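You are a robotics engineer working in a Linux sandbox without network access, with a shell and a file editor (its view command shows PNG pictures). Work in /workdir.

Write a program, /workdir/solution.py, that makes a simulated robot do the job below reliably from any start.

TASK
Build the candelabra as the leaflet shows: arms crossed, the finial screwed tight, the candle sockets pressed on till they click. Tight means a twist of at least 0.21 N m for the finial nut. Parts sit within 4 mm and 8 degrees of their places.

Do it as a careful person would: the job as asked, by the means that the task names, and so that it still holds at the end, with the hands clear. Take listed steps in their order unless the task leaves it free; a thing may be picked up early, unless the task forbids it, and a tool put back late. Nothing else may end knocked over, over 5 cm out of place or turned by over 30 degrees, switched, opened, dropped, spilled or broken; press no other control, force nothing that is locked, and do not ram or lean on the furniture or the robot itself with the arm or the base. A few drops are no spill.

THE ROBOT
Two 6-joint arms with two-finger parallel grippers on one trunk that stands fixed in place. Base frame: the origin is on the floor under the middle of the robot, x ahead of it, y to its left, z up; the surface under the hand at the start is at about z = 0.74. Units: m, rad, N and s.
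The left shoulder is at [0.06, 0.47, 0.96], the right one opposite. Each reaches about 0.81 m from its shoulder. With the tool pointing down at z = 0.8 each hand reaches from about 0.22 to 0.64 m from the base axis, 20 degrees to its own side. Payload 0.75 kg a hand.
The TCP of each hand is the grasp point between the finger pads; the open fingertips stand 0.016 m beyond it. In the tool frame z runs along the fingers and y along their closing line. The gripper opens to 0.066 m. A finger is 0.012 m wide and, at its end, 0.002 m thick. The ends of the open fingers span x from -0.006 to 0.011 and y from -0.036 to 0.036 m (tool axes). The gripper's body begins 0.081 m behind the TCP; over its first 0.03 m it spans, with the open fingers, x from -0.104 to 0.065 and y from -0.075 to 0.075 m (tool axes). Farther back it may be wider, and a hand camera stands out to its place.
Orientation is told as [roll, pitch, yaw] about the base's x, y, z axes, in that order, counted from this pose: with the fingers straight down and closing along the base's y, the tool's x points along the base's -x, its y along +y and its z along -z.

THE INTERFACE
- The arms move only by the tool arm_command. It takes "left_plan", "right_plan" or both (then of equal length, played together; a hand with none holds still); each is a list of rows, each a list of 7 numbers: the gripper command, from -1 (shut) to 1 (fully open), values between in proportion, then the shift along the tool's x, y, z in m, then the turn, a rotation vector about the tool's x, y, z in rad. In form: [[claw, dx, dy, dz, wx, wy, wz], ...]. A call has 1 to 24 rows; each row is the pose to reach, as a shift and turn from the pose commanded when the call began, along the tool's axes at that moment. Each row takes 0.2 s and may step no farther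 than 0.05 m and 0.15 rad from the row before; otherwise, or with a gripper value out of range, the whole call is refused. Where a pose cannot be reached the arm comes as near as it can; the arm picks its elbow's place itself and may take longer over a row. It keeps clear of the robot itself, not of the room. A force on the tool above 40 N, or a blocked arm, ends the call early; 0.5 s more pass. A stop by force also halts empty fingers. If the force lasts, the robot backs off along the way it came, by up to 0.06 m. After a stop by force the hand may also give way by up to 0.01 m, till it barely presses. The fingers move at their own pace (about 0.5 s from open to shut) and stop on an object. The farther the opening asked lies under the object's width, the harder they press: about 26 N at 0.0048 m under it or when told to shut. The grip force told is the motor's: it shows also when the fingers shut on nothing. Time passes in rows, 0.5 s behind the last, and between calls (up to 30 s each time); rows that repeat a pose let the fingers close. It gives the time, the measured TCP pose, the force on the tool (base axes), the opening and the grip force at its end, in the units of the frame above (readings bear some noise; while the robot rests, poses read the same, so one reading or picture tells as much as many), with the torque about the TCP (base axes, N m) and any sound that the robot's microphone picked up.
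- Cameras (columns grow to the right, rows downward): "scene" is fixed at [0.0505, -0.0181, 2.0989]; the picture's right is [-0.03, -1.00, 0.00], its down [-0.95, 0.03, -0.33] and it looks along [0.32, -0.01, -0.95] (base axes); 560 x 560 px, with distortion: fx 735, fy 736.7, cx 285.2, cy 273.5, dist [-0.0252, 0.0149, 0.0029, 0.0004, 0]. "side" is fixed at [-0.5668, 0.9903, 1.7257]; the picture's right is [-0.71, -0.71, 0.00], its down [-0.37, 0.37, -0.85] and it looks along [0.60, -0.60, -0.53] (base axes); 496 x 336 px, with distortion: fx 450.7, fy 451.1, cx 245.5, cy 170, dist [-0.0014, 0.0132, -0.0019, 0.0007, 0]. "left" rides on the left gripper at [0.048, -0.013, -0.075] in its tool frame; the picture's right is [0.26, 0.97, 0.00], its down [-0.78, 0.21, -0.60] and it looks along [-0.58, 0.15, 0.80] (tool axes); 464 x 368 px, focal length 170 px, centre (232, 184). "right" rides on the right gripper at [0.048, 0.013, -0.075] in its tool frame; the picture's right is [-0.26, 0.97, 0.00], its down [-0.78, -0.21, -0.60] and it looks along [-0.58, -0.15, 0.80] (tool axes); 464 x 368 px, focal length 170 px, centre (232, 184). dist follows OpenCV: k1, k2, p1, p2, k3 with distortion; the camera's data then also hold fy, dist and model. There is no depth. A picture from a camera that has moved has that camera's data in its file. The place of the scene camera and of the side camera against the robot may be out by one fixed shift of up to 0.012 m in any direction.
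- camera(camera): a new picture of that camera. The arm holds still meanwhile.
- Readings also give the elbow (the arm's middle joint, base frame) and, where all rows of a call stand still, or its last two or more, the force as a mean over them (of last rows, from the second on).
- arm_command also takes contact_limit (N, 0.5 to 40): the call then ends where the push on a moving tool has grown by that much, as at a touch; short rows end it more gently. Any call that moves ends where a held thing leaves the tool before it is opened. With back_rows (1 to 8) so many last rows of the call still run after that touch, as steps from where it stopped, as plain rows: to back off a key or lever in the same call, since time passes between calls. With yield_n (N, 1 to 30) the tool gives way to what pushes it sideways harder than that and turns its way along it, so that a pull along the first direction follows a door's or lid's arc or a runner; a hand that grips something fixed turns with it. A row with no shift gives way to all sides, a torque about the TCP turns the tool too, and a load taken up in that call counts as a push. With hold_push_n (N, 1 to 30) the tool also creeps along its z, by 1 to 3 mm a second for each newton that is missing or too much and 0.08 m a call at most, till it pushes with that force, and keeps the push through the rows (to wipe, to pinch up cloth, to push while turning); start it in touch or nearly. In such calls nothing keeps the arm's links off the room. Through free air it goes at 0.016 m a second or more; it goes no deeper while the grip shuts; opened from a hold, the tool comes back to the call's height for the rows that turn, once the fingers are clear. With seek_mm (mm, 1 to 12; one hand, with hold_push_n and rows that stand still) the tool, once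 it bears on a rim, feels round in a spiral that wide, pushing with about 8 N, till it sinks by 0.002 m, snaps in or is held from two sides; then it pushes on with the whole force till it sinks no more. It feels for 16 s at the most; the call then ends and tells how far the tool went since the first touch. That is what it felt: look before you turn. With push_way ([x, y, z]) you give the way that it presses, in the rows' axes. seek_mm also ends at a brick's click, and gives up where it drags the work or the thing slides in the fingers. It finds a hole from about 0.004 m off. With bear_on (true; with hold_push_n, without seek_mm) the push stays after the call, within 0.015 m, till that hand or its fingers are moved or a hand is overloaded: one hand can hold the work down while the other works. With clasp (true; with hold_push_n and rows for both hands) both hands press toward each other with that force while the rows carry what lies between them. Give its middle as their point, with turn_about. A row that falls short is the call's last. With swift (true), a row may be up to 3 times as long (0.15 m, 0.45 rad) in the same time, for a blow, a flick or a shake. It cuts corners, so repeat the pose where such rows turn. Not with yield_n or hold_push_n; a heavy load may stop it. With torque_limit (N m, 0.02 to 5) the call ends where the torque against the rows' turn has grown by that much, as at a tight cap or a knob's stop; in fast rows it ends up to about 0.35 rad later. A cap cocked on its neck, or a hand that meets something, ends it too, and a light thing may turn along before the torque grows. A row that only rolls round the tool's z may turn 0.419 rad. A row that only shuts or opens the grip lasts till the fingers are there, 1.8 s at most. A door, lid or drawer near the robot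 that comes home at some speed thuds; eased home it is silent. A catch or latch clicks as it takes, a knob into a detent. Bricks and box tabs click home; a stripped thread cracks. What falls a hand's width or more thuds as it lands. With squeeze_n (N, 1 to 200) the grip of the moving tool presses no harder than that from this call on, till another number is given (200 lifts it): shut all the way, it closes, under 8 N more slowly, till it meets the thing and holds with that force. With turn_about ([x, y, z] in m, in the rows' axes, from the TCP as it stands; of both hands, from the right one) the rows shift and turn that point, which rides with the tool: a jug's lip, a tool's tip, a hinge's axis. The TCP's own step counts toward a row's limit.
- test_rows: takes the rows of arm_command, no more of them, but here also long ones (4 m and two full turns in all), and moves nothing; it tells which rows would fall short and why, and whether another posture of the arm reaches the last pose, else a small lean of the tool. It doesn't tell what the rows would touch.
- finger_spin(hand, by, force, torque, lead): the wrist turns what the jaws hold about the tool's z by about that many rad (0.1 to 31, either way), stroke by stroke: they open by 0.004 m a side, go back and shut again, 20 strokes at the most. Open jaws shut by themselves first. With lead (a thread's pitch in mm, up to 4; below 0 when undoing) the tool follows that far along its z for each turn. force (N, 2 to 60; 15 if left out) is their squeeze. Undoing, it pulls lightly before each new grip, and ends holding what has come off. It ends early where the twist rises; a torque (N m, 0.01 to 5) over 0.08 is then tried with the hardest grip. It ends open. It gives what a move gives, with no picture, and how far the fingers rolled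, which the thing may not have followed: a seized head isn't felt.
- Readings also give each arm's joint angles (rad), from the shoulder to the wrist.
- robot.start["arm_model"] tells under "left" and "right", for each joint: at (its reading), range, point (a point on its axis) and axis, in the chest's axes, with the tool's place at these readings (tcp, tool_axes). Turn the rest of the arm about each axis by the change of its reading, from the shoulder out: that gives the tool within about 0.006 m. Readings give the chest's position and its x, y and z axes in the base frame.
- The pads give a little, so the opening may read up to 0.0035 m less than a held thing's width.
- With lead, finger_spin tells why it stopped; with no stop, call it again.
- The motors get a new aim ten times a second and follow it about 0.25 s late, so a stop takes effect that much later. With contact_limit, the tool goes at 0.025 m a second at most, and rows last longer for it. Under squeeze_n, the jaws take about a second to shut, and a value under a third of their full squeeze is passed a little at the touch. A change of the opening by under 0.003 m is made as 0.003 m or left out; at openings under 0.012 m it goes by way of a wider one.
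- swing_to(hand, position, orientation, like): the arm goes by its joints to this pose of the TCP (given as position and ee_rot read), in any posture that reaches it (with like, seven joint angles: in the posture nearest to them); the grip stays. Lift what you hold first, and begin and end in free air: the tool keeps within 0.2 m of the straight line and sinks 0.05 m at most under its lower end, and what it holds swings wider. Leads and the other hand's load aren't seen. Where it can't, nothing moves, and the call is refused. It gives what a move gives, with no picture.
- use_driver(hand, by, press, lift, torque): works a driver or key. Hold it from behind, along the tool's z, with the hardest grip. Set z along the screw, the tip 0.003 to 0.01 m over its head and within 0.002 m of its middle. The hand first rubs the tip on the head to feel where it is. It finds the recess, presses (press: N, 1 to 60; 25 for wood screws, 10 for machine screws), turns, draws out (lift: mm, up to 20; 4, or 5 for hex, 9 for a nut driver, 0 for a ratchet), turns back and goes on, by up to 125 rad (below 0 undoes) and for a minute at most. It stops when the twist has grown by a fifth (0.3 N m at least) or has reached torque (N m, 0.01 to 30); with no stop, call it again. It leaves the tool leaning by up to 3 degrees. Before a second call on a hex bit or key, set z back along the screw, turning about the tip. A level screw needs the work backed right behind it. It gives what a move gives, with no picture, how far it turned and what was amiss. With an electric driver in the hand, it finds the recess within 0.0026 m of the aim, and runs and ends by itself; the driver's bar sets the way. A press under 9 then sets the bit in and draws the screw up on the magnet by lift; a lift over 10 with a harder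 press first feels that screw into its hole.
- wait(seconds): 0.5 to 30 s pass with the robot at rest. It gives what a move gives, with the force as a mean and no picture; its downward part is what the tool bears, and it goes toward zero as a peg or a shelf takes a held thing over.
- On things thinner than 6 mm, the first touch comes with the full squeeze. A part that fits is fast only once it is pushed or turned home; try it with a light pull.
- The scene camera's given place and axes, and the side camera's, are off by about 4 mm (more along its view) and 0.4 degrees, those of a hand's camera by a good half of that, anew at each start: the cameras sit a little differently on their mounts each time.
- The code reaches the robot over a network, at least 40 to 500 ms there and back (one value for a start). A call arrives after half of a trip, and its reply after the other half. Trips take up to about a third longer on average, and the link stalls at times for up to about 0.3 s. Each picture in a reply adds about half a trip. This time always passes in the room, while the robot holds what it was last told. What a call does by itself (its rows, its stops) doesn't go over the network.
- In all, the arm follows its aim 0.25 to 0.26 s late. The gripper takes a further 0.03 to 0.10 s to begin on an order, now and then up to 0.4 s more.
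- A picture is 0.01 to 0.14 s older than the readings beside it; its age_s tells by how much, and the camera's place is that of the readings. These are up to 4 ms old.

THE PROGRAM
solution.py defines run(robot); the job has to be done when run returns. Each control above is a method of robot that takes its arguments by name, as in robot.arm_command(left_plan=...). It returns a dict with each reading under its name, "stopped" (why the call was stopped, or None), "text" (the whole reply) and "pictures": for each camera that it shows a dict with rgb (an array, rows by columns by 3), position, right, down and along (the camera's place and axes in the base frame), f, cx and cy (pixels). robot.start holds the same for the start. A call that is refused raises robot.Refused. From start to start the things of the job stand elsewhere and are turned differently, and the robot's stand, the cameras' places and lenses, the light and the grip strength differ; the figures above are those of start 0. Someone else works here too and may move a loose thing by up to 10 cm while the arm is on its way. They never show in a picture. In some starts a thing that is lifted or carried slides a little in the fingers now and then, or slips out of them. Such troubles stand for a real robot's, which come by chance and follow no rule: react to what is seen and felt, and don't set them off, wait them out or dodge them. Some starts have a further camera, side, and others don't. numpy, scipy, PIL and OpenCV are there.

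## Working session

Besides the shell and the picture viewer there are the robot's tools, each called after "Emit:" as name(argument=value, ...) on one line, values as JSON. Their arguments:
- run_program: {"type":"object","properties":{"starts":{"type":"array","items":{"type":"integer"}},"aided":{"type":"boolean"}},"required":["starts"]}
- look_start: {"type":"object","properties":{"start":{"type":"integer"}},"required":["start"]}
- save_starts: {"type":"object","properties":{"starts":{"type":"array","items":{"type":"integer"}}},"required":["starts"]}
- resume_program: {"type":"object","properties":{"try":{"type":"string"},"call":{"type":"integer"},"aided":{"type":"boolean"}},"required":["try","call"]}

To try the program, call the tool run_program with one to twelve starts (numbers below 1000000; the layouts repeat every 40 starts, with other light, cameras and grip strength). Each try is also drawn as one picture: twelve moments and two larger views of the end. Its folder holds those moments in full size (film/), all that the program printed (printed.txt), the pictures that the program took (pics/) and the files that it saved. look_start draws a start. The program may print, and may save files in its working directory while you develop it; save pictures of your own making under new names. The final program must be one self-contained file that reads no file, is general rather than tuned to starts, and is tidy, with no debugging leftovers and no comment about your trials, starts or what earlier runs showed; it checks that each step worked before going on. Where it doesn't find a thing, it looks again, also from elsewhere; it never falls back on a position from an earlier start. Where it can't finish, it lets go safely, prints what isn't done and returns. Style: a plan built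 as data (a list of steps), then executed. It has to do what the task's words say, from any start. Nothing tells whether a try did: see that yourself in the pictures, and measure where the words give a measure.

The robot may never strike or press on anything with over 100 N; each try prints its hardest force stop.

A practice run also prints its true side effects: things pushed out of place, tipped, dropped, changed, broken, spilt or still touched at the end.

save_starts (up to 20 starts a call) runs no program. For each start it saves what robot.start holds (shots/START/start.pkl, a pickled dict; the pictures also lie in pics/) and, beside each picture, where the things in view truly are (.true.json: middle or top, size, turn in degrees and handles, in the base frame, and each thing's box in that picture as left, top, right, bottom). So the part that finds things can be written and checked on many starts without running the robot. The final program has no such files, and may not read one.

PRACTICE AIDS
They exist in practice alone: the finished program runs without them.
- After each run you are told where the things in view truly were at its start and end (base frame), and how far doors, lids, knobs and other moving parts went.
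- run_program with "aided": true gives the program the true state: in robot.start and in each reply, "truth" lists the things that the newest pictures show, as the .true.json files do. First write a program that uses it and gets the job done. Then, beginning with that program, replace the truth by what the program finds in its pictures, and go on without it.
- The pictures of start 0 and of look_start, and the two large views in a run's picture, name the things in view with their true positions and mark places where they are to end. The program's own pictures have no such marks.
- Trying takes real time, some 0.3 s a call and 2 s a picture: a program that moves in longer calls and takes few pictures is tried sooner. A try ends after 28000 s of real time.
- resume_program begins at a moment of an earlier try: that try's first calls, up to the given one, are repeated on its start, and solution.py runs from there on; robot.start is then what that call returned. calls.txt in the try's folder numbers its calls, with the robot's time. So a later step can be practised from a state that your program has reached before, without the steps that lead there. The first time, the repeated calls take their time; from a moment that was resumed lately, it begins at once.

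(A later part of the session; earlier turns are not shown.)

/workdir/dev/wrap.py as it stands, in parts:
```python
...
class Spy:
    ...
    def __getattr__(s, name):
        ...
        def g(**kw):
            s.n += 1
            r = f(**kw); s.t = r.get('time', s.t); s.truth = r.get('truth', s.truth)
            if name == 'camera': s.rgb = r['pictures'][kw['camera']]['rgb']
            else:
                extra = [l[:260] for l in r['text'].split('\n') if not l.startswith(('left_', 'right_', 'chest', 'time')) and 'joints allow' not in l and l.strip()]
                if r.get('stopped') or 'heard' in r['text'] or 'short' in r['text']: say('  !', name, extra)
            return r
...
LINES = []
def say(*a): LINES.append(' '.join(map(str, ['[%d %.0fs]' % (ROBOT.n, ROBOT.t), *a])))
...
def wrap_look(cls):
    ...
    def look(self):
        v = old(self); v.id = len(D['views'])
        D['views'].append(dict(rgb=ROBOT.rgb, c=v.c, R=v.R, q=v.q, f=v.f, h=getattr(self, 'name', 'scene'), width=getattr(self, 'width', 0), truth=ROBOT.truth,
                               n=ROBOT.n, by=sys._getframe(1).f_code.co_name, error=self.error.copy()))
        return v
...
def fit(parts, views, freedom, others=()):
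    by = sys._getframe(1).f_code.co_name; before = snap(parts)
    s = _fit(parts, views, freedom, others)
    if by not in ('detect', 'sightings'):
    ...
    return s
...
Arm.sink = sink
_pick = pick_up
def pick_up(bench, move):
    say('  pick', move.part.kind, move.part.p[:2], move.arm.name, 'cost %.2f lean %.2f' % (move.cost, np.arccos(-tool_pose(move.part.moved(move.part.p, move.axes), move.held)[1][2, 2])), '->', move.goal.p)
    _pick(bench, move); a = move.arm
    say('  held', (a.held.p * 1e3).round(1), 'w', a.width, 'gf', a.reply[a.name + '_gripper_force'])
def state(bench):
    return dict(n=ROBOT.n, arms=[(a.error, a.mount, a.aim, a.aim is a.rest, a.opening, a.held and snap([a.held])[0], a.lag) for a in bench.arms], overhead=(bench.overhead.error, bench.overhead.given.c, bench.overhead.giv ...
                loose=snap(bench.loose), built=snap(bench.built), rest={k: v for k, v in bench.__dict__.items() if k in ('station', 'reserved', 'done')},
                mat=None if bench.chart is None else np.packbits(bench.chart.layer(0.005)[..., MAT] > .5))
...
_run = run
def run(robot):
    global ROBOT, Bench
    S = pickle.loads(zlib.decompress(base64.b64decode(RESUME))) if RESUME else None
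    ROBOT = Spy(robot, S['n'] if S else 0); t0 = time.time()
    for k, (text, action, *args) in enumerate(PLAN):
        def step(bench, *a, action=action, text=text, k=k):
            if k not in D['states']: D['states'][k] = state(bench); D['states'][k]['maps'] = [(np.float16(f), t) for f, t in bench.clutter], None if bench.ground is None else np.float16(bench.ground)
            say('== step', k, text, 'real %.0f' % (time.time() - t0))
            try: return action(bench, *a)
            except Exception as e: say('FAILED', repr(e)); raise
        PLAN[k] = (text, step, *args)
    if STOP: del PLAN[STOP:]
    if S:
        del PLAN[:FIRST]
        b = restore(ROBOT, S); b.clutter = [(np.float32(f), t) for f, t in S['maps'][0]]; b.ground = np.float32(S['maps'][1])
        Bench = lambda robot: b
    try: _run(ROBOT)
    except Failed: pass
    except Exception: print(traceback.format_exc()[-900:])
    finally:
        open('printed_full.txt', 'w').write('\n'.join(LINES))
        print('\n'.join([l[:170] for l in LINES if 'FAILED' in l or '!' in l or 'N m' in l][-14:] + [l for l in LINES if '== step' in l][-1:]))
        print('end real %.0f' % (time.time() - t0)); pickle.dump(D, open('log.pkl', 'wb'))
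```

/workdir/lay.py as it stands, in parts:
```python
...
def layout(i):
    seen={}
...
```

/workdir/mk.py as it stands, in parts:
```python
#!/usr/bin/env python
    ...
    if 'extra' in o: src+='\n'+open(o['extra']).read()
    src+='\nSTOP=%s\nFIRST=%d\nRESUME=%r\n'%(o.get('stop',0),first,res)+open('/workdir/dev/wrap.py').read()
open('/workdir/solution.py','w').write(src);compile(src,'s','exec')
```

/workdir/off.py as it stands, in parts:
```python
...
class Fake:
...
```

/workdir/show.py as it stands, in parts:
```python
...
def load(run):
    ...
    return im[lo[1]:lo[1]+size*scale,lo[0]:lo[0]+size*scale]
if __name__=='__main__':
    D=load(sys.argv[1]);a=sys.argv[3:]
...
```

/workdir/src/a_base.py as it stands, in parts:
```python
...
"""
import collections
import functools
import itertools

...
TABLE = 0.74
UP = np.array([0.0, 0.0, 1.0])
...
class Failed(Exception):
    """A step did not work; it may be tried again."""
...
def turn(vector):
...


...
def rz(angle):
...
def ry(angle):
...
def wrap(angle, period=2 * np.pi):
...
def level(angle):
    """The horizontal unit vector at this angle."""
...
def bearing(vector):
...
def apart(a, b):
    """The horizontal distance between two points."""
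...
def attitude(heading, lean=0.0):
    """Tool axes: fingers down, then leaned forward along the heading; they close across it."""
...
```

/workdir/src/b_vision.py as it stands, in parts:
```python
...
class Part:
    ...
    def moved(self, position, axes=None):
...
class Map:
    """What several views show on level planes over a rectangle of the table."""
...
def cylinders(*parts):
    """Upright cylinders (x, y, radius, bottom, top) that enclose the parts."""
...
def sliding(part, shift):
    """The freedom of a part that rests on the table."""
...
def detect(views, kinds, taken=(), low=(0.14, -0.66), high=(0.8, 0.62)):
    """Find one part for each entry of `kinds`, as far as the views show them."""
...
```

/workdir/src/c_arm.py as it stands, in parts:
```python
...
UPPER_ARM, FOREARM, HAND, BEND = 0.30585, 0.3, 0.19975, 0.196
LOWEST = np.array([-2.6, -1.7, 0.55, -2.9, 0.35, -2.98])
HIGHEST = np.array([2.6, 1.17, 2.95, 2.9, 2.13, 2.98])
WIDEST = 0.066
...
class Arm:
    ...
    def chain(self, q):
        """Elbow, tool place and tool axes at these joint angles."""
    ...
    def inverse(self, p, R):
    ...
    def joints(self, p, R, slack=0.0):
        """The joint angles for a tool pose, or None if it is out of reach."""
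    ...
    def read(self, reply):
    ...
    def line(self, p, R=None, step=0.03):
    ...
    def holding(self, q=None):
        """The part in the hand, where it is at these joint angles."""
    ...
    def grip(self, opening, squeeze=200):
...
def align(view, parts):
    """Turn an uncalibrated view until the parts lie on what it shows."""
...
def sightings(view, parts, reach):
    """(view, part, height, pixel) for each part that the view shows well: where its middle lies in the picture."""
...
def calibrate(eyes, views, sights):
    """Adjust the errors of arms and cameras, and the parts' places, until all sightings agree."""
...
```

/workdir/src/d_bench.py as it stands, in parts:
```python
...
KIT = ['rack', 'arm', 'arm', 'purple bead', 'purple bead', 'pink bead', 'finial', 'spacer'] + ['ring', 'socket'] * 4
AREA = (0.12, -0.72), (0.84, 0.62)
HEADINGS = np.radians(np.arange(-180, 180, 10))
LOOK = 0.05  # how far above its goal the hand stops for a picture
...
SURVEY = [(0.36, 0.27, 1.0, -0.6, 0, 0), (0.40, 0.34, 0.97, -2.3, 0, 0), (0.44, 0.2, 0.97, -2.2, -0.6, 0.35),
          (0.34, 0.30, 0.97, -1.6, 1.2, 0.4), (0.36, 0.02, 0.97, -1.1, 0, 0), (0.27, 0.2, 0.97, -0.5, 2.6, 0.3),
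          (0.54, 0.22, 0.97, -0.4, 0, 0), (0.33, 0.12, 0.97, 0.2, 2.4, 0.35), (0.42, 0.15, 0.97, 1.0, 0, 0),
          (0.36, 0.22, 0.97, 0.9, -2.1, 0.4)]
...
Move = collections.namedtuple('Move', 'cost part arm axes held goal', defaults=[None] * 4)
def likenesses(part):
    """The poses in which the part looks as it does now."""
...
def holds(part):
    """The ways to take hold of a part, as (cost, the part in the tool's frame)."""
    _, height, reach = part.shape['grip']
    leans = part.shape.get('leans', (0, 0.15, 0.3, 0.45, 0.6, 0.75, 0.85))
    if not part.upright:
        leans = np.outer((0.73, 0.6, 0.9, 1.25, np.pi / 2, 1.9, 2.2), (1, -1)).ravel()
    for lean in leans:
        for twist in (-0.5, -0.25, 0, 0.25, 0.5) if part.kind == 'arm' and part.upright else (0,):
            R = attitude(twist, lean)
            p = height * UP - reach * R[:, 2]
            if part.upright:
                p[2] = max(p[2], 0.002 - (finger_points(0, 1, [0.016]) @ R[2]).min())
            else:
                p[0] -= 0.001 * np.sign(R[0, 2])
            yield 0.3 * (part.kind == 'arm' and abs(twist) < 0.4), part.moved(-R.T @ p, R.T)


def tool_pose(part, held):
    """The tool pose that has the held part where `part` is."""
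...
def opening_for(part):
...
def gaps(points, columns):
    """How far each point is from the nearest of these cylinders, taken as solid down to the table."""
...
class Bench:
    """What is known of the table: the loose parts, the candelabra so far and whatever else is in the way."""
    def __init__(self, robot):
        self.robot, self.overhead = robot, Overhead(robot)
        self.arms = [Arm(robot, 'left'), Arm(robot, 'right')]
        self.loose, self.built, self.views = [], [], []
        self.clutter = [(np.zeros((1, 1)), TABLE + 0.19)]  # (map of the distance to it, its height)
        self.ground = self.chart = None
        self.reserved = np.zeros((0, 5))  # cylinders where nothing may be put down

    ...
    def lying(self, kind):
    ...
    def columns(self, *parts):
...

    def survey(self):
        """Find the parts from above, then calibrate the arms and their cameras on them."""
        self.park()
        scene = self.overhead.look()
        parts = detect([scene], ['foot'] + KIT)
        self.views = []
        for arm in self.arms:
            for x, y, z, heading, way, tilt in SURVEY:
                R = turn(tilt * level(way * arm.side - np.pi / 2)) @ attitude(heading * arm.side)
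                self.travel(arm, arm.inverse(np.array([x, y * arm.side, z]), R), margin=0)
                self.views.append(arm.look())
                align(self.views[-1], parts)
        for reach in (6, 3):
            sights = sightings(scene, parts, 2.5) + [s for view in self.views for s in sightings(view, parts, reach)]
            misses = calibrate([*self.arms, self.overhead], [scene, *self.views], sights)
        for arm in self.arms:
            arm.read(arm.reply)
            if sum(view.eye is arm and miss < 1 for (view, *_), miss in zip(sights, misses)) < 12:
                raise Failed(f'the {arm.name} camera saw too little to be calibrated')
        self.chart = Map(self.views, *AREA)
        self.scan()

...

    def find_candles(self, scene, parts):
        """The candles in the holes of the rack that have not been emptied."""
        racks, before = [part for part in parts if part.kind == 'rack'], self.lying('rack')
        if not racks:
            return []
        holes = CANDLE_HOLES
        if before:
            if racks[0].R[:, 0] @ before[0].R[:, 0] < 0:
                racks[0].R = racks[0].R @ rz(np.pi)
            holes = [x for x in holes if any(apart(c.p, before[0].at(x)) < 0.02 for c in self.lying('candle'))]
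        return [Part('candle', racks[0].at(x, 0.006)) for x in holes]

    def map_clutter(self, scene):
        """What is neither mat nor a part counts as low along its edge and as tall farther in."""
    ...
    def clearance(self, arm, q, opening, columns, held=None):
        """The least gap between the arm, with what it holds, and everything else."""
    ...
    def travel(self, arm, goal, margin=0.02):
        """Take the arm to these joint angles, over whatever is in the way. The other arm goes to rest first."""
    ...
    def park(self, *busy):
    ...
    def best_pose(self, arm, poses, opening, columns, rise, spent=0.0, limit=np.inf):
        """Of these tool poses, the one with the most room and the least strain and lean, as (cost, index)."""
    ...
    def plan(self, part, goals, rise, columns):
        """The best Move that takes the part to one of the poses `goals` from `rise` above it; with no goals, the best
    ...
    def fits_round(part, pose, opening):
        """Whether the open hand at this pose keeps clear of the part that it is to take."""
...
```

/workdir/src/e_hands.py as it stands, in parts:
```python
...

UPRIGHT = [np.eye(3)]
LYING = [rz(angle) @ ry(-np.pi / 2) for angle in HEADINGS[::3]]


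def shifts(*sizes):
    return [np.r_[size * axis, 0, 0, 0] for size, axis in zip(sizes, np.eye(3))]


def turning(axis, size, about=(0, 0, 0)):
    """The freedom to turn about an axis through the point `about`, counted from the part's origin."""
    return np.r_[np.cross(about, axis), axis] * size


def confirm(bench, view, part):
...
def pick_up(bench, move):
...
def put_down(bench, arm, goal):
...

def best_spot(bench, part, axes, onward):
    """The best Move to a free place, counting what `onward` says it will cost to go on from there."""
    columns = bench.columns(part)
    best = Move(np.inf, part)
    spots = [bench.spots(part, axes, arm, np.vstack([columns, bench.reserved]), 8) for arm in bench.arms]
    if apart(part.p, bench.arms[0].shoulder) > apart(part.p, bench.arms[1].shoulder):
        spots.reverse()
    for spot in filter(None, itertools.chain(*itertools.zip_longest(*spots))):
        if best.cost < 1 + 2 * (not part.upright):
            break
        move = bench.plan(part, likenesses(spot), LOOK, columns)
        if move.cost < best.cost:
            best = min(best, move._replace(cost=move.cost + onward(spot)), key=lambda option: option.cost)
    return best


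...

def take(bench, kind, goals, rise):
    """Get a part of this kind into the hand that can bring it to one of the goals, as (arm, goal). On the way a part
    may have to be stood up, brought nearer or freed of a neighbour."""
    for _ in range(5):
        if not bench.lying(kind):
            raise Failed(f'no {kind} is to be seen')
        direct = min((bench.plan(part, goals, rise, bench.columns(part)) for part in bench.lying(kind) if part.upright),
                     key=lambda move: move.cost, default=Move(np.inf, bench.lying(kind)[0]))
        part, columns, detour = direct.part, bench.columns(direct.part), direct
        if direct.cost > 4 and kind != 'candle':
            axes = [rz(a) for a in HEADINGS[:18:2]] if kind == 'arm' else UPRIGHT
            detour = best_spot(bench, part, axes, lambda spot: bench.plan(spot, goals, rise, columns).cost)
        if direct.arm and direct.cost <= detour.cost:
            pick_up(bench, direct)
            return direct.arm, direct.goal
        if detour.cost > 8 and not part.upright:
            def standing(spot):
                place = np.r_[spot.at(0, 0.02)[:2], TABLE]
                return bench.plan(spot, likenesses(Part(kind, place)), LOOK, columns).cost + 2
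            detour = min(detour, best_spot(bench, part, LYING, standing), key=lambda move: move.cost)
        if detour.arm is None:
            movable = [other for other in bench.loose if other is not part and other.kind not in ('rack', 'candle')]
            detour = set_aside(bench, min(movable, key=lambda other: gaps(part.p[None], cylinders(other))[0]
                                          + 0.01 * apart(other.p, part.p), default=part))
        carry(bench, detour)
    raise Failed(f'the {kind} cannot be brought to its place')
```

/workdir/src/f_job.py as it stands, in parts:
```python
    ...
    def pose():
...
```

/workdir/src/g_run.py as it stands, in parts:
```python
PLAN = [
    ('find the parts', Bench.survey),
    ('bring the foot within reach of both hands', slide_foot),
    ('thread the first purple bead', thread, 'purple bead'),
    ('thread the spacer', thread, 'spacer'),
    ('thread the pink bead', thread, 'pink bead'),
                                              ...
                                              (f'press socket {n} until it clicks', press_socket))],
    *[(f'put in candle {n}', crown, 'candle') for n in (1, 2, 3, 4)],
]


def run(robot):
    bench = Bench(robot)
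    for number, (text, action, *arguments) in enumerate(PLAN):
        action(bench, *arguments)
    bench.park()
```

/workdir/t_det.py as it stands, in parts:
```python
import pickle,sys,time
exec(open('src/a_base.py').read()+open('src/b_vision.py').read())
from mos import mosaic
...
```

```bash
cd /workdir && cat > st.py <<'E'
# offline: bench=bench_at(run, step)
exec(open('/workdir/show.py').read().split("if __name__")[0])
def bench_at(run,step):
    D=load(run);S=D['states'][step];b=Bench(Fake(0))
    for a,(e,m,aim,rest,o,h,lag) in zip(b.arms,S['arms']):
        a.error,a.mount,a.aim,a.opening,a.held=e,m,a.rest if rest else aim,o,h and Part(*h);a.q=a.aim+a.lag.mean(axis=0);a.p,a.R=a.pose(a.q)
    b.overhead.error=S['overhead'][0]
    b.loose=[Part(*p) for p in S['loose']];b.built=[Part(*p) for p in S['built']];b.__dict__.update(S['rest'])
    b.clutter=[(np.float32(f),t) for f,t in S['maps'][0]];b.ground=np.float32(S['maps'][1])
    return b
def plot(b,name='v/m.png',extra=()):
    sc=3;im=np.zeros((*b.ground.shape,3),np.uint8);im[b.ground>0]=(90,140,90);im[b.clutter[0][0]<=0]=(0,140,200);im[b.clutter[1][0]<=0]=(0,0,200)
    im=cv2.resize(im[::-1,::-1],None,fx=2,fy=2,interpolation=cv2.INTER_NEAREST);H,W=im.shape[:2]
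    for p in b.loose+b.built+list(extra):
        for x,y,r,_,_ in cylinders(p): cv2.circle(im,(int(W-(y-AREA[0][1])*1000),int(H-(x-AREA[0][0])*1000)),int(r*1000),(255,255,255),1)
        if p in b.loose: cv2.putText(im,p.kind[:4],(int(W-(p.p[1]-AREA[0][1])*1000)+14,int(H-(p.p[0]-AREA[0][0])*1000)),0,.45,(0,255,255),1)
    cv2.imwrite(name,im)
E
cat > t1.py <<'E'
exec(open('st.py').read())
b=bench_at('041',13);plot(b)
r=b.lying('ring')[0];print(r.p)
for a in b.arms:
  for c,h in holds(r):
    picks=[tool_pose(l,h) for l in likenesses(r)]
    qs=[(a.joints(p,R),a.joints(p+LOOK*UP,R)) for p,R in picks]
    ok=[q for q,u in qs if q is not None and u is not None]
    print(a.name,'%.2f'%np.arccos(-picks[0][1][2,2]),len(ok),np.round([b.clearance(a,q,opening_for(r),b.columns(r)) for q in ok],3),[b.fits_round(r,picks[0],opening_for(r))])
E
python t1.py
```

```text
[ 0.6129 -0.0039  0.74  ]
left 0.00 0 [] [np.True_]
left 0.15 0 [] [np.True_]
left 0.30 0 [] [np.True_]
left 0.45 0 [] [np.True_]
left 0.60 0 [] [np.True_]
left 0.75 0 [] [np.True_]
left 0.85 0 [] [np.True_]
right 0.00 0 [] [np.True_]
right 0.15 0 [] [np.True_]
right 0.30 0 [] [np.True_]
right 0.45 0 [] [np.True_]
right 0.60 0 [] [np.True_]
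right 0.75 0 [] [np.True_]
right 0.85 0 [] [np.True_]
```

```bash
cd /workdir && cat > t1.py <<'E'
exec(open('st.py').read())
import json
m=Fake(0).start['arm_model']
for j in m['right']['joints'] if 'joints' in m['right'] else m['right']: print(j if not isinstance(j,str) else (j,m['right'][j]))
b=bench_at('041',13)
r=b.lying('ring')[0];a=b.arms[1]
for lean in (.6,.7,.75,.8,.85,.9,1.0,1.1):
    R=attitude(bearing(r.p-a.shoulder),lean);print(lean,a.inverse(r.p+[0,0,.018]-.009*R[:,2],R),a.inverse(r.p+[0,0,.068]-.009*R[:,2],R))
for n in range(40):
    L=layout(n)
    out=[]
    for t in L:
        name,p=(t[0],t[1]) if not isinstance(t,dict) else (t['name'],t['middle'])
        d=min(apart(p,s) for s in ((.06,.47),(.06,-.47)))
        if d>.665: out.append('%s %.3f'%(name[-6:],d))
    print(n,out)
E
cat lay.py; python t1.py
```

```text
import json,glob,numpy as np
def layout(i):
    seen={}
    for f in glob.glob(f'/workdir/shots/{i%40}/pics/*.true.json'):
        for t in json.load(open(f))['things']: seen[(t['name'],tuple(t['centre']))]=t
    return list(seen.values())
if __name__=='__main__':
  for i in range(40):
    ts=layout(i);o=[]
    def d(t): return np.hypot(t['centre'][0]-.06,t['centre'][1]-.47),np.hypot(t['centre'][0]-.06,t['centre'][1]+.47)
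    s=f'{i:2d} '
    for n,k in [('candelabra foot','foot'),('faceted bead','bead'),('gem spacer','sp'),('candelabra arm','arm'),('finial nut','fin'),('drip ring','ring'),('taper candle','cand')]:
        D=np.array([d(t) for t in ts if t['name']==n])
        if k=='foot': s+=f'{k} {D[0,0]:.2f}/{D[0,1]:.2f} '
        elif k in('ring','cand'): s+=f'{k} R{D[:,1].max():.2f} best{D.min(1).max():.2f} '
        else: s+=f'{k} {D[:,0].min():.2f}-{D[:,0].max():.2f} '
    print(s)
('at', [0.53582, -0.05306, 0.0, 1.85912, 0.00175, 1.34879, 0.5332])
('range', [[-3.05433, 3.05433], [-1.81514, 1.22173], [0.0, 0.0], [0.03491, 3.10669], [-3.05433, 3.05433], [-1.8326, 2.19911], [-3.05433, 3.05433]])
('point', [[0.06, -0.47, -0.048], [0.06, -0.47, 0.0], [0.06, -0.47, 0.0], [0.0975, -0.4478, 0.3027], [0.2647, -0.3485, 0.2561], [0.3483, -0.2988, 0.2328], [0.347, -0.2994, 0.1281]])
('axis', [[0.0, 0.0, 1.0], [-0.5106, 0.8598, 0.0], [0.0, 0.0, 0.0], [-0.5106, 0.8598, 0.0], [0.8361, 0.4965, -0.2331], [-0.5102, 0.86, 0.0016], [-0.0123, -0.0054, -0.9999]])
('slides', [False, False, False, False, False, False, False])
('tcp', [0.3459, -0.2999, 0.0331])
('tool_axes', [[-0.9999, -0.0015, 0.0115], [-0.0016, 1.0, -0.0054], [-0.0115, -0.0054, -0.9999]])
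0.6 [0.7004 1.4238 0.196  0.     0.9217 0.    ] [ 0.7004  1.3137  0.2517  0.      0.9762 -0.    ]
0.7 [ 0.7004  1.2209  0.6518 -0.      0.5688  0.    ] [ 0.7004  1.1257  0.6728 -0.      0.643   0.    ]
0.75 [ 0.7004  1.1862  0.7478  0.      0.4575 -0.    ] [0.7004 1.0881 0.7726 0.     0.5309 0.    ]
0.8 [0.7004 1.162  0.8245 0.     0.3551 0.    ] [0.7004 1.0609 0.8532 0.     0.4274 0.    ]
0.85 [ 0.7004  1.1452  0.888   0.      0.2584 -0.    ] [ 0.7004  1.0411  0.9209  0.      0.3296 -0.    ]
0.9 [ 0.7004  1.1343  0.9413  0.      0.166  -0.    ] [ 0.7004  1.0272  0.9786  0.      0.2358 -0.    ]
1.0 [ 0.7004  1.1267  1.0237 -3.1416  0.0088 -3.1416] [ 0.7004  1.0137  1.0702 -0.      0.0577 -0.    ]
1.1 [0.7004 1.1349 1.0793 3.1416 0.1726 3.1416] [0.7004 1.016  1.1361 3.1416 0.1104 3.1416]Traceback (most recent call last):
  File "/workdir/t1.py", line 13, in <module>
    name,p=(t[0],t[1]) if not isinstance(t,dict) else (t['name'],t['middle'])
                                                                 ~^^^^^^^^^^
KeyError: 'middle'
```

```bash
cd /workdir && cat > t1.py <<'E'
exec(open('st.py').read())
for n in range(40):
    L=layout(n)
    out=[]
    for t in L:
        name,p=t['name'],t['centre']
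        d=min(apart(p,s) for s in ((.06,.47),(.06,-.47)))
        if d>.66: out.append('%s %.3f'%(name[-4:],d))
    print(n,*out,end=' | ')
E
python t1.py
```

```text
0 bead 0.692 ring 0.672 ring 0.723 | 1 ring 0.671 | 2 | 3 | 4 | 5 ring 0.700 | 6 | 7 bead 0.692 | 8 | 9 ndle 0.664 ring 0.704 ring 0.706 | 10 | 11 ndle 0.707 ndle 0.675 ring 0.697 | 12 | 13 | 14 | 15 bead 0.688 | 16 foot 0.675 | 17 | 18 | 19 | 20 | 21 | 22 | 23 | 24 | 25 ring 0.713 | 26 | 27 bead 0.666 | 28 | 29 ring 0.688 | 30 ring 0.671 | 31 | 32 ring 0.662 | 33 | 34 | 35 | 36 | 37 | 38 | 39 | 
```

```bash
cd /workdir && python - <<'E'
s=open('src/c_arm.py').read()
s=s.replace("LOWEST = np.array([-2.6, -1.7, 0.55, -2.9, 0.35, -2.98])","LOWEST = np.array([-2.6, -1.7, 0.5, -2.9, 0.27, -2.98])").replace("[2.6, 1.17, 2.95","[2.6, 1.205, 2.95")
open('src/c_arm.py','w').write(s)
s=open('src/d_bench.py').read()
s=s.replace("(0, 0.15, 0.3, 0.45, 0.6, 0.75, 0.85))","(0, 0.15, 0.3, 0.45, 0.6, 0.7, 0.78, 0.85))")
open('src/d_bench.py','w').write(s)
s=open('src/e_hands.py').read()
old=s[s.index("def best_spot("):s.index("def take(")]
new='''def best_spot(bench, part, axes, onward, reserved=()):
    """The best Move to a free place, counting what `onward` says it will cost to go on from there."""
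    columns = bench.columns(part)
    best = Move(np.inf, part)
    spots = [bench.spots(part, axes, arm, np.vstack([columns, bench.reserved, *reserved]), 8) for arm in bench.arms]
    if apart(part.p, bench.arms[0].shoulder) > apart(part.p, bench.arms[1].shoulder):
        spots.reverse()
    for spot in filter(None, itertools.chain(*itertools.zip_longest(*spots))):
        if best.cost < 1 + 2 * (not part.upright):
            break
        move = bench.plan(part, likenesses(spot), LOOK, columns)
        if move.cost < best.cost:
            best = min(best, move._replace(cost=move.cost + onward(spot)), key=lambda option: option.cost)
    return best


def carry(bench, move):
    if move.arm is None:
        raise Failed(f'there is no way to move the {move.part.kind}')
    pick_up(bench, move)
    put_down(bench, move.arm, move.goal)


def set_aside(bench, part, reserved=()):
    """The best Move that takes a part to a free place where it can be had later."""
    columns = np.vstack([bench.columns(part, *bench.built), bench.reserved[:1]])
    axes = LYING if not part.upright else [rz(a) for a in HEADINGS[:18:2]] if part.kind == 'arm' else UPRIGHT
    return best_spot(bench, part, axes, lambda spot: bench.plan(spot, [], 0, columns).cost, reserved)


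def make_room(bench, part):
    """The Move that takes away a neighbour which keeps the hands from this part."""
    near = sorted((other for other in bench.loose if other is not part and other.kind not in ('rack', 'candle')),
                  key=lambda other: gaps(part.p[None], cylinders(other))[0] + 0.01 * apart(other.p, part.p))
    for count, neighbour in enumerate(near[:3], 1):
        if bench.plan(part, [], 0, bench.columns(part, *near[:count])).cost < bench.plan(part, [], 0, bench.columns(part)).cost:
            return set_aside(bench, neighbour, cylinders(part) + [0, 0, 0.07, 0, 0])
    return Move(np.inf, part)


'''
s=s.replace(old,new)
old=s[s.index("        if detour.arm is None:"):s.index("    raise Failed(f'the {kind} cannot be brought")]
s=s.replace(old,"        carry(bench, detour if detour.arm else make_room(bench, part))\n")
open('src/e_hands.py','w').write(s)
E
./mk.py dev from=runs/041_start0:13
```

```text
resume at call 526 316308
```

Emit:
resume_program(try="runs/041_start0", call=526, aided=true)

```text
start 0: the program ran to its end; ended at 900 s after 30 calls; force stops 0; side effects: none; picture: runs/042_start0/film.png
truly, at the start (base frame, m): candelabra foot middle [0.476, -0.028, 0.824], turned 102.0 degrees; faceted bead middle [0.638, 0.089, 0.754], turned 77.0 degrees; gem spacer middle [0.512, 0.29, 0.746], turned 156.0 degrees; faceted bead middle [0.577, 0.242, 0.754], turned 170.0 degrees; candelabra arm middle [0.465, 0.136, 0.763], turned 2.0 degrees; faceted bead middle [0.325, 0.05, 0.754], turned 138.0 degrees; candelabra arm middle [0.401, 0.219, 0.763], turned 10.0 degrees; drip ring middle [0.337, -0.157, 0.747], turned -95.0 degrees; taper candle middle [0.538, -0.201, 0.8], turned -102.0 degrees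; drip ring middle [0.609, -0.083, 0.747], turned -5.0 degrees; taper candle middle [0.527, -0.252, 0.8], turned -102.0 degrees; drip ring middle [0.317, -0.032, 0.747], turned 162.0 degrees; taper candle middle [0.516, -0.303, 0.8], turned -102.0 degrees; drip ring middle [0.61, 0.0, 0.747], turned 157.0 degrees; taper candle middle [0.505, -0.353, 0.8], turned -102.0 degrees; finial nut middle [0.331, 0.359, 0.755], turned -145.0 degrees
truly, at the end (base frame, m): candelabra foot middle [0.321, -0.002, 0.824], turned 122.0 degrees; faceted bead middle [0.321, -0.001, 0.871], turned -24.0 degrees; gem spacer middle [0.321, -0.001, 0.808], turned 82.0 degrees; faceted bead middle [0.32, -0.001, 0.829], turned 91.0 degrees; candelabra arm middle [0.321, -0.002, 0.866], turned -59.0 degrees; faceted bead middle [0.321, -0.002, 0.788], turned 67.0 degrees; candelabra arm middle [0.321, -0.002, 0.908], turned -150.0 degrees; drip ring middle [0.404, 0.046, 0.924], turned 176.0 degrees; taper candle middle [0.538, -0.201, 0.8], turned -102.0 degrees; drip ring middle [0.369, -0.084, 0.882], turned 145.0 degrees; taper candle middle [0.527, -0.252, 0.8], turned -102.0 degrees; drip ring middle [0.272, 0.08, 0.882], turned -55.0 degrees; taper candle middle [0.516, -0.303, 0.8], turned -102.0 degrees; drip ring middle [0.238, -0.049, 0.924], turned 108.0 degrees; taper candle middle [0.505, -0.353, 0.8], turned -102.0 degrees; finial nut middle [0.321, -0.002, 0.921], turned 28.0 degrees
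[556 900s] FAILED Failed('the socket is not where it was')
[554 896s] == step 14 put on socket 1 real 17
end real 19
```

```bash
cd /workdir && cat runs/042_start0/printed_full.txt | cut -c1-150 | tail -12; python show.py 042 fits200 $(grep -o 'fit [0-9]* confirm socket' runs/042_start0/printed_full.txt | cut -d' ' -f2)
```

```text
[532 865s]    fit 0 confirm ring sup 0.96 d [2.4 0.7 0. ] [0. 0. 0.]
[543 877s]    fit 1 gauge ring sup 0.76 d [ 0.9 -0.   0.3] [-0.7  1.3 -0. ]
[543 877s]   held [ 8.  -0.5 19. ] w 0.0506 gf 26.1
[545 882s]    fit 2 gauge ring sup 0.73 d [ 0.5 -0.2 -0. ] [0.3 0.8 0. ]
[545 882s]    fit 6 locate pin sup 0.77 d [ 1.9 -0.9  0. ] [0. 0. 0.]
[550 892s]    sink from [ 0.243  -0.0523  0.9432] to [ 0.2446 -0.053   0.9309] want 0.9281 F [0.6, -0.7, 0.9]
[554 896s]    fit 10 locate pin sup 0.90 d [ 0.2 -0.1  0. ] [0. 0. 0.]
[554 896s]    fit 11 inspect ring sup 0.96 d [-0. -0.  0.] [0. 0. 0.]
[554 896s] == step 14 put on socket 1 real 17
[554 896s]   pick socket [ 0.3045 -0.2375] right cost 1.22 lean 0.45 -> [0.4066 0.0409 0.929 ]
[556 900s]    fit 12 confirm socket sup 0.01 d [-1.9 -0.4  0. ] [0. 0. 0.]
[556 900s] FAILED Failed('the socket is not where it was')
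```

View /workdir/v/m.png

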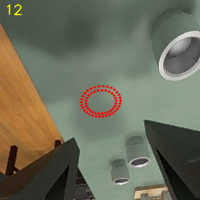

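```bash
cd /workdir && ls runs/042_start0 runs/042_start0/film; tail -5 runs/042_start0/calls.txt | cut -c1-200; python - <<'E'
import cv2,glob,numpy as np
fs=sorted(glob.glob('runs/042_start0/film/*'));print([f.split('/')[-1] for f in fs])
E
python - <<'E'
import pickle
D=pickle.load(open('/workdir/runs/042_start0/log.pkl','rb'))
print([(k,p[:2].round(3)) for k,p,R in D['states'][14]['loose'] if k=='socket'])
E
```

```text
runs/042_start0:
calls.txt
film
film.png
log.pkl
pics
printed.txt
printed_full.txt
solution.py

runs/042_start0/film:
00_737s.png
01_737s.png
02_777s.png
03_777s.png
04_777s.png
05_818s.png
06_818s.png
07_858s.png
08_858s.png
09_858s.png
10_900s.png
11_900s.png
552 894.2 s arm_command
553 895.6 s arm_command
554 895.8 s camera
555 900.0 s arm_command
556 900.2 s camera
['00_737s.png', '01_737s.png', '02_777s.png', '03_777s.png', '04_777s.png', '05_818s.png', '06_818s.png', '07_858s.png', '08_858s.png', '09_858s.png', '10_900s.png', '11_900s.png']
[('socket', array([ 0.304, -0.237])), ('socket', array([ 0.314, -0.399])), ('socket', array([ 0.338, -0.341])), ('socket', array([ 0.408, -0.364]))]
```

View /workdir/runs/042_start0/film.png

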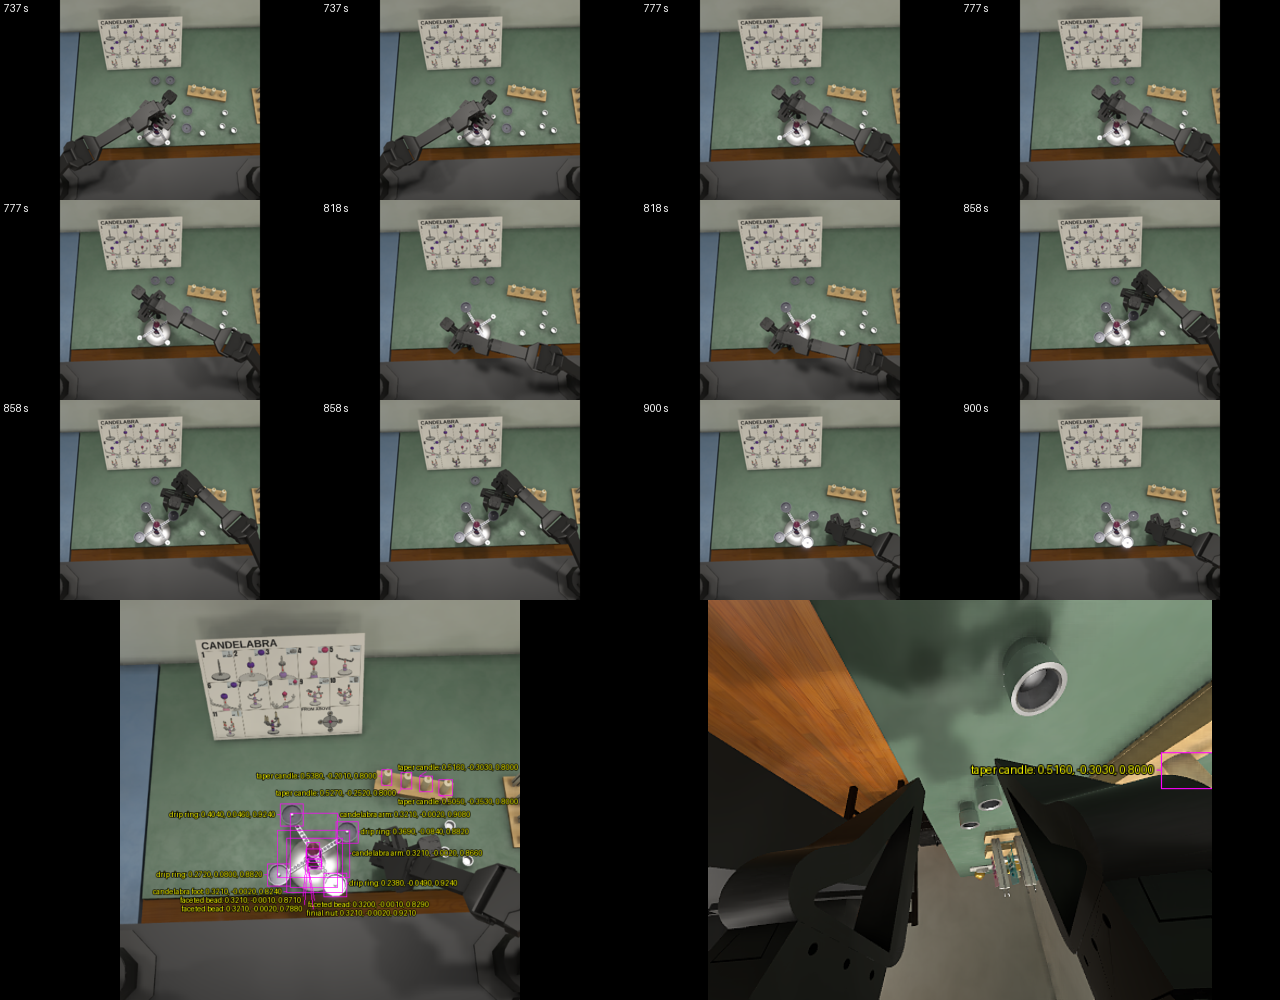

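```bash
cd /workdir && python - <<'E'
s=open('src/d_bench.py').read()
old=s[s.index("    def survey(self):"):s.index("    def find_candles(")]
new='''    def look_round(self):
        """Pictures of the table from both hands."""
        views = []
        for arm in self.arms:
            for x, y, z, heading, way, tilt in SURVEY:
                R = turn(tilt * level(way * arm.side - np.pi / 2)) @ attitude(heading * arm.side)
                poses = (arm.inverse(np.array([x, y * arm.side, z + rise]), R) for rise in (0, 0.04, 0.08, 0.12))
                q = next((q for q in poses if not self.built or self.clearance(arm, q, WIDEST, self.columns()) > 0.02), None)
                if q is not None:
                    arm.opening = WIDEST
                    self.travel(arm, q, margin=0.02 * bool(self.built))
                    views.append(arm.look())
        return views

    def survey(self):
        """Find the parts from above, then calibrate the arms and their cameras on them."""
        self.park()
        scene = self.overhead.look()
        parts = detect([scene], ['foot'] + KIT)
        views = self.look_round()
        for view in views:
            align(view, parts)
        for reach in (6, 3):
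            sights = sightings(scene, parts, 2.5) + [s for view in views for s in sightings(view, parts, reach)]
            misses = calibrate([*self.arms, self.overhead], [scene, *views], sights)
        for arm in self.arms:
            arm.read(arm.reply)
            if sum(view.eye is arm and miss < 1 for (view, *_), miss in zip(sights, misses)) < 12:
                raise Failed(f'the {arm.name} camera saw too little to be calibrated')
        self.chart = Map(views, *AREA)
        self.scan(views)

    def scan(self, views=None):
        """Look at the whole table afresh: from above, and with the hands for what does not show there."""
        self.park()
        scene = self.overhead.look()
        if not self.find_foot([scene]):
            views = views or self.look_round()
            if not self.find_foot(views):
                raise Failed('the foot is not to be seen')
        wanted = collections.Counter(KIT) - collections.Counter(part.kind for part in self.built)
        found = detect([scene], list(wanted.elements()), self.built)
        wanted -= collections.Counter(part.kind for part in found)
        if wanted:
            found += detect(views or self.look_round(), list(wanted.elements()), self.built + found)
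        self.loose = found + self.find_candles(scene, found)
        self.map_clutter(scene)

    def find_foot(self, views):
        if self.built and fit([part.moved(part.p) for part in self.built], views, sliding(self.foot, 0.003)) > 0.45:
            return True
        for foot in detect(views, ['foot']):
            self.built = self.built or [foot, Part('rod', foot.p)]
            shift = foot.p - self.foot.p
            for part in self.built:
                part.p = part.p + shift
            return True
        return False

'''
s=s.replace(old,new).replace("self.loose, self.built, self.views = [], [], []","self.loose, self.built = [], []")
open('src/d_bench.py','w').write(s)
s=open('src/g_run.py').read()
s=s[:s.index("def run(")]+'''def withdraw(bench, arm):
    """Draw a hand back from whatever it was doing, and put down what it still holds."""
    arm.read(bench.robot.wait(seconds=0.5))
    if arm.held and arm.width < arm.held.shape['grip'][0] - 0.008:
        arm.held = None
    if not arm.held:
        arm.grip(min(arm.width + 0.011, WIDEST))
    top = max([TABLE + 0.03] + [top for x, y, _, _, top in bench.columns() if apart((x, y), arm.p) < 0.1])
    with contextlib.suppress(Failed):
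        arm.line(arm.p + np.clip(top + 0.045 - arm.p[2], 0.01, 0.15) * UP, step=0.015)
    if arm.held:
        put_back(bench, arm)


def recover(bench):
    for arm in bench.arms:
        if arm.aim is not arm.rest:
            withdraw(bench, arm)
    if bench.chart:
        bench.scan()


def attempt(bench, text, action, *arguments):
    """Do one step; after a mishap, look at the table afresh and try again. Tells whether it was done."""
    for tries in range(6):
        try:
            if tries:
                recover(bench)
            action(bench, *arguments)
            return True
        except (Failed, bench.robot.Refused) as trouble:
            print(f'Could not {text}: {trouble}.')
    return False


def run(robot):
    bench, left = Bench(robot), list(PLAN)
    while left and attempt(bench, *left[0]):
        left.pop(0)
    if left:
        with contextlib.suppress(Failed, robot.Refused):
            recover(bench)
    print('Not done: ' + '; '.join(step[0] for step in left) + '.' if left else 'The candelabra is built.')
'''
s=s.replace("    *[(f'put in candle {n}', crown, 'candle') for n in (1, 2, 3, 4)],\n","    *[(f'put in candle {n}', crown, 'candle') for n in (1, 2, 3, 4)],\n    ('take the hands away', Bench.park),\n")
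open('src/g_run.py','w').write(s)
s=open('src/a_base.py').read()
s=s.replace("import collections\n","import collections\nimport contextlib\n")
open('src/a_base.py','w').write(s)
s=open('src/e_hands.py').read()
s=s.replace('''def best_spot(''','''def put_back(bench, arm):
    """Put the held part down on the nearest free place."""
    part, columns = arm.holding(), bench.columns()
    spots = bench.spots(part, resting(part), arm, np.vstack([columns, bench.reserved]), 12)
    goals = [like for spot in spots for like in likenesses(spot)]
    _, best = bench.best_pose(arm, [tool_pose(goal, arm.held) for goal in goals], arm.width + 0.011, columns, LOOK)
    if best is None:
        raise Failed(f'there is no place to put the {part.kind} down')
    put_down(bench, arm, goals[best])


def best_spot(''')
s=s.replace('''    axes = LYING if not part.upright else [rz(a) for a in HEADINGS[:18:2]] if part.kind == 'arm' else UPRIGHT
    return best_spot(bench, part, axes,''','''    return best_spot(bench, part, resting(part),''')
s=s.replace('''            axes = [rz(a) for a in HEADINGS[:18:2]] if kind == 'arm' else UPRIGHT
            detour = best_spot(bench, part, axes,''','''            detour = best_spot(bench, part, standing(kind),''')
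s=s.replace('''UPRIGHT = [np.eye(3)]
LYING = [rz(angle) @ ry(-np.pi / 2) for angle in HEADINGS[::3]]

''','''LYING = [rz(angle) @ ry(-np.pi / 2) for angle in HEADINGS[::3]]


def standing(kind):
    """The axes with which a part of this kind may be stood on the table."""
    return [rz(angle) for angle in HEADINGS[:18:2]] if kind == 'arm' else [np.eye(3)]


def resting(part):
    return standing(part.kind) if part.upright else LYING

''')
s=s.replace("            def standing(spot):","            def rising(spot):").replace("best_spot(bench, part, LYING, standing)","best_spot(bench, part, LYING, rising)")
open('src/e_hands.py','w').write(s)
s=open('dev/wrap.py').read()
s=s.replace("    try: _run(ROBOT)\n","    global print\n    print = say\n    try: _run(ROBOT)\n").replace("    except Exception: print(traceback.format_exc()[-900:])\n    finally:\n","    except Exception: say('FAILED ' + traceback.format_exc()[-900:])\n    finally:\n        del print\n")
s=s.replace("l[:170] for l in LINES if 'FAILED' in l or '!' in l or 'N m' in l]","l[:900 if 'File' in l else 150] for l in LINES if 'FAILED' in l or 'Could not' in l or 'is built' in l or ('!' in l and 'snap' not in l and 'torque grew' not in l) or 'N m' in l]")
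s=s.replace("            try: return action(bench, *a)\n            except Exception as e: say('FAILED', repr(e)); raise\n","            return action(bench, *a)\n")
s=s.replace("D['views'].append(dict(rgb=ROBOT.rgb,","D['views'].append(dict(rgb=ROBOT.rgb, given=getattr(self, 'given', None) and (self.given.c, self.given.R), pic={k: x for k, x in ROBOT.pic.items() if k != 'rgb'},")
s=s.replace("if name == 'camera': s.rgb = r['pictures'][kw['camera']]['rgb']","if name == 'camera': s.pic = r['pictures'][kw['camera']]; s.rgb = s.pic['rgb']")
s=s.replace("_pick = pick_up","""_scan = Bench.scan
def scan(self, *a):
    _scan(self, *a); say('  scan', [(p.kind[:4], *(p.p[:2] * 1e3).round().astype(int).tolist(), round(getattr(p, 'score', 0), 2)) + (() if p.upright else ('lying',)) for p in self.built[:1] + self.loose])
Bench.scan = scan
_pick = pick_up""")
s=s.replace("'->', move.goal.p)","'->', move.goal and move.goal.p)")
open('dev/wrap.py','w').write(s)
E
./mk.py dev from=runs/042_start0:14
```

```text
resume at call 554 316312
```

Emit:
resume_program(try="runs/042_start0", call=554, aided=true)

```text
start 0: the program ran to its end; ended at 1386 s after 285 calls; force stops 0; side effects: none; picture: runs/043_start0/film.png
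truly, at the start (base frame, m): candelabra foot middle [0.476, -0.028, 0.824], turned 102.0 degrees; faceted bead middle [0.638, 0.089, 0.754], turned 77.0 degrees; gem spacer middle [0.512, 0.29, 0.746], turned 156.0 degrees; faceted bead middle [0.577, 0.242, 0.754], turned 170.0 degrees; candelabra arm middle [0.465, 0.136, 0.763], turned 2.0 degrees; faceted bead middle [0.325, 0.05, 0.754], turned 138.0 degrees; candelabra arm middle [0.401, 0.219, 0.763], turned 10.0 degrees; drip ring middle [0.337, -0.157, 0.747], turned -95.0 degrees; taper candle middle [0.538, -0.201, 0.8], turned -102.0 degrees; drip ring middle [0.609, -0.083, 0.747], turned -5.0 degrees; taper candle middle [0.527, -0.252, 0.8], turned -102.0 degrees; drip ring middle [0.317, -0.032, 0.747], turned 162.0 degrees; taper candle middle [0.516, -0.303, 0.8], turned -102.0 degrees; drip ring middle [0.61, 0.0, 0.747], turned 157.0 degrees; taper candle middle [0.505, -0.353, 0.8], turned -102.0 degrees; finial nut middle [0.331, 0.359, 0.755], turned -145.0 degrees
truly, at the end (base frame, m): candelabra foot middle [0.321, -0.002, 0.824], turned 122.0 degrees; faceted bead middle [0.321, -0.001, 0.871], turned -24.0 degrees; gem spacer middle [0.321, -0.001, 0.808], turned 82.0 degrees; faceted bead middle [0.32, -0.001, 0.829], turned 91.0 degrees; candelabra arm middle [0.321, -0.001, 0.866], turned -59.0 degrees; faceted bead middle [0.321, -0.002, 0.788], turned 68.0 degrees; candelabra arm middle [0.321, -0.002, 0.908], turned -150.0 degrees; drip ring middle [0.403, 0.047, 0.924], turned 177.0 degrees; taper candle middle [0.239, -0.05, 0.991], turned -102.0 degrees; drip ring middle [0.37, -0.083, 0.882], turned 145.0 degrees; taper candle middle [0.37, -0.083, 0.949], turned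 -172.0 degrees; drip ring middle [0.272, 0.08, 0.882], turned -54.0 degrees; taper candle middle [0.272, 0.079, 0.949], turned -152.0 degrees; drip ring middle [0.239, -0.049, 0.924], turned 108.0 degrees; taper candle middle [0.403, 0.046, 0.991], turned 178.0 degrees; finial nut middle [0.321, -0.002, 0.921], turned 28.0 degrees
[559 901s] Could not put on socket 1: the socket is not where it was.
[839 1386s] The candelabra is built.
[836 1375s] == step 26 take the hands away real 196
end real 198
```

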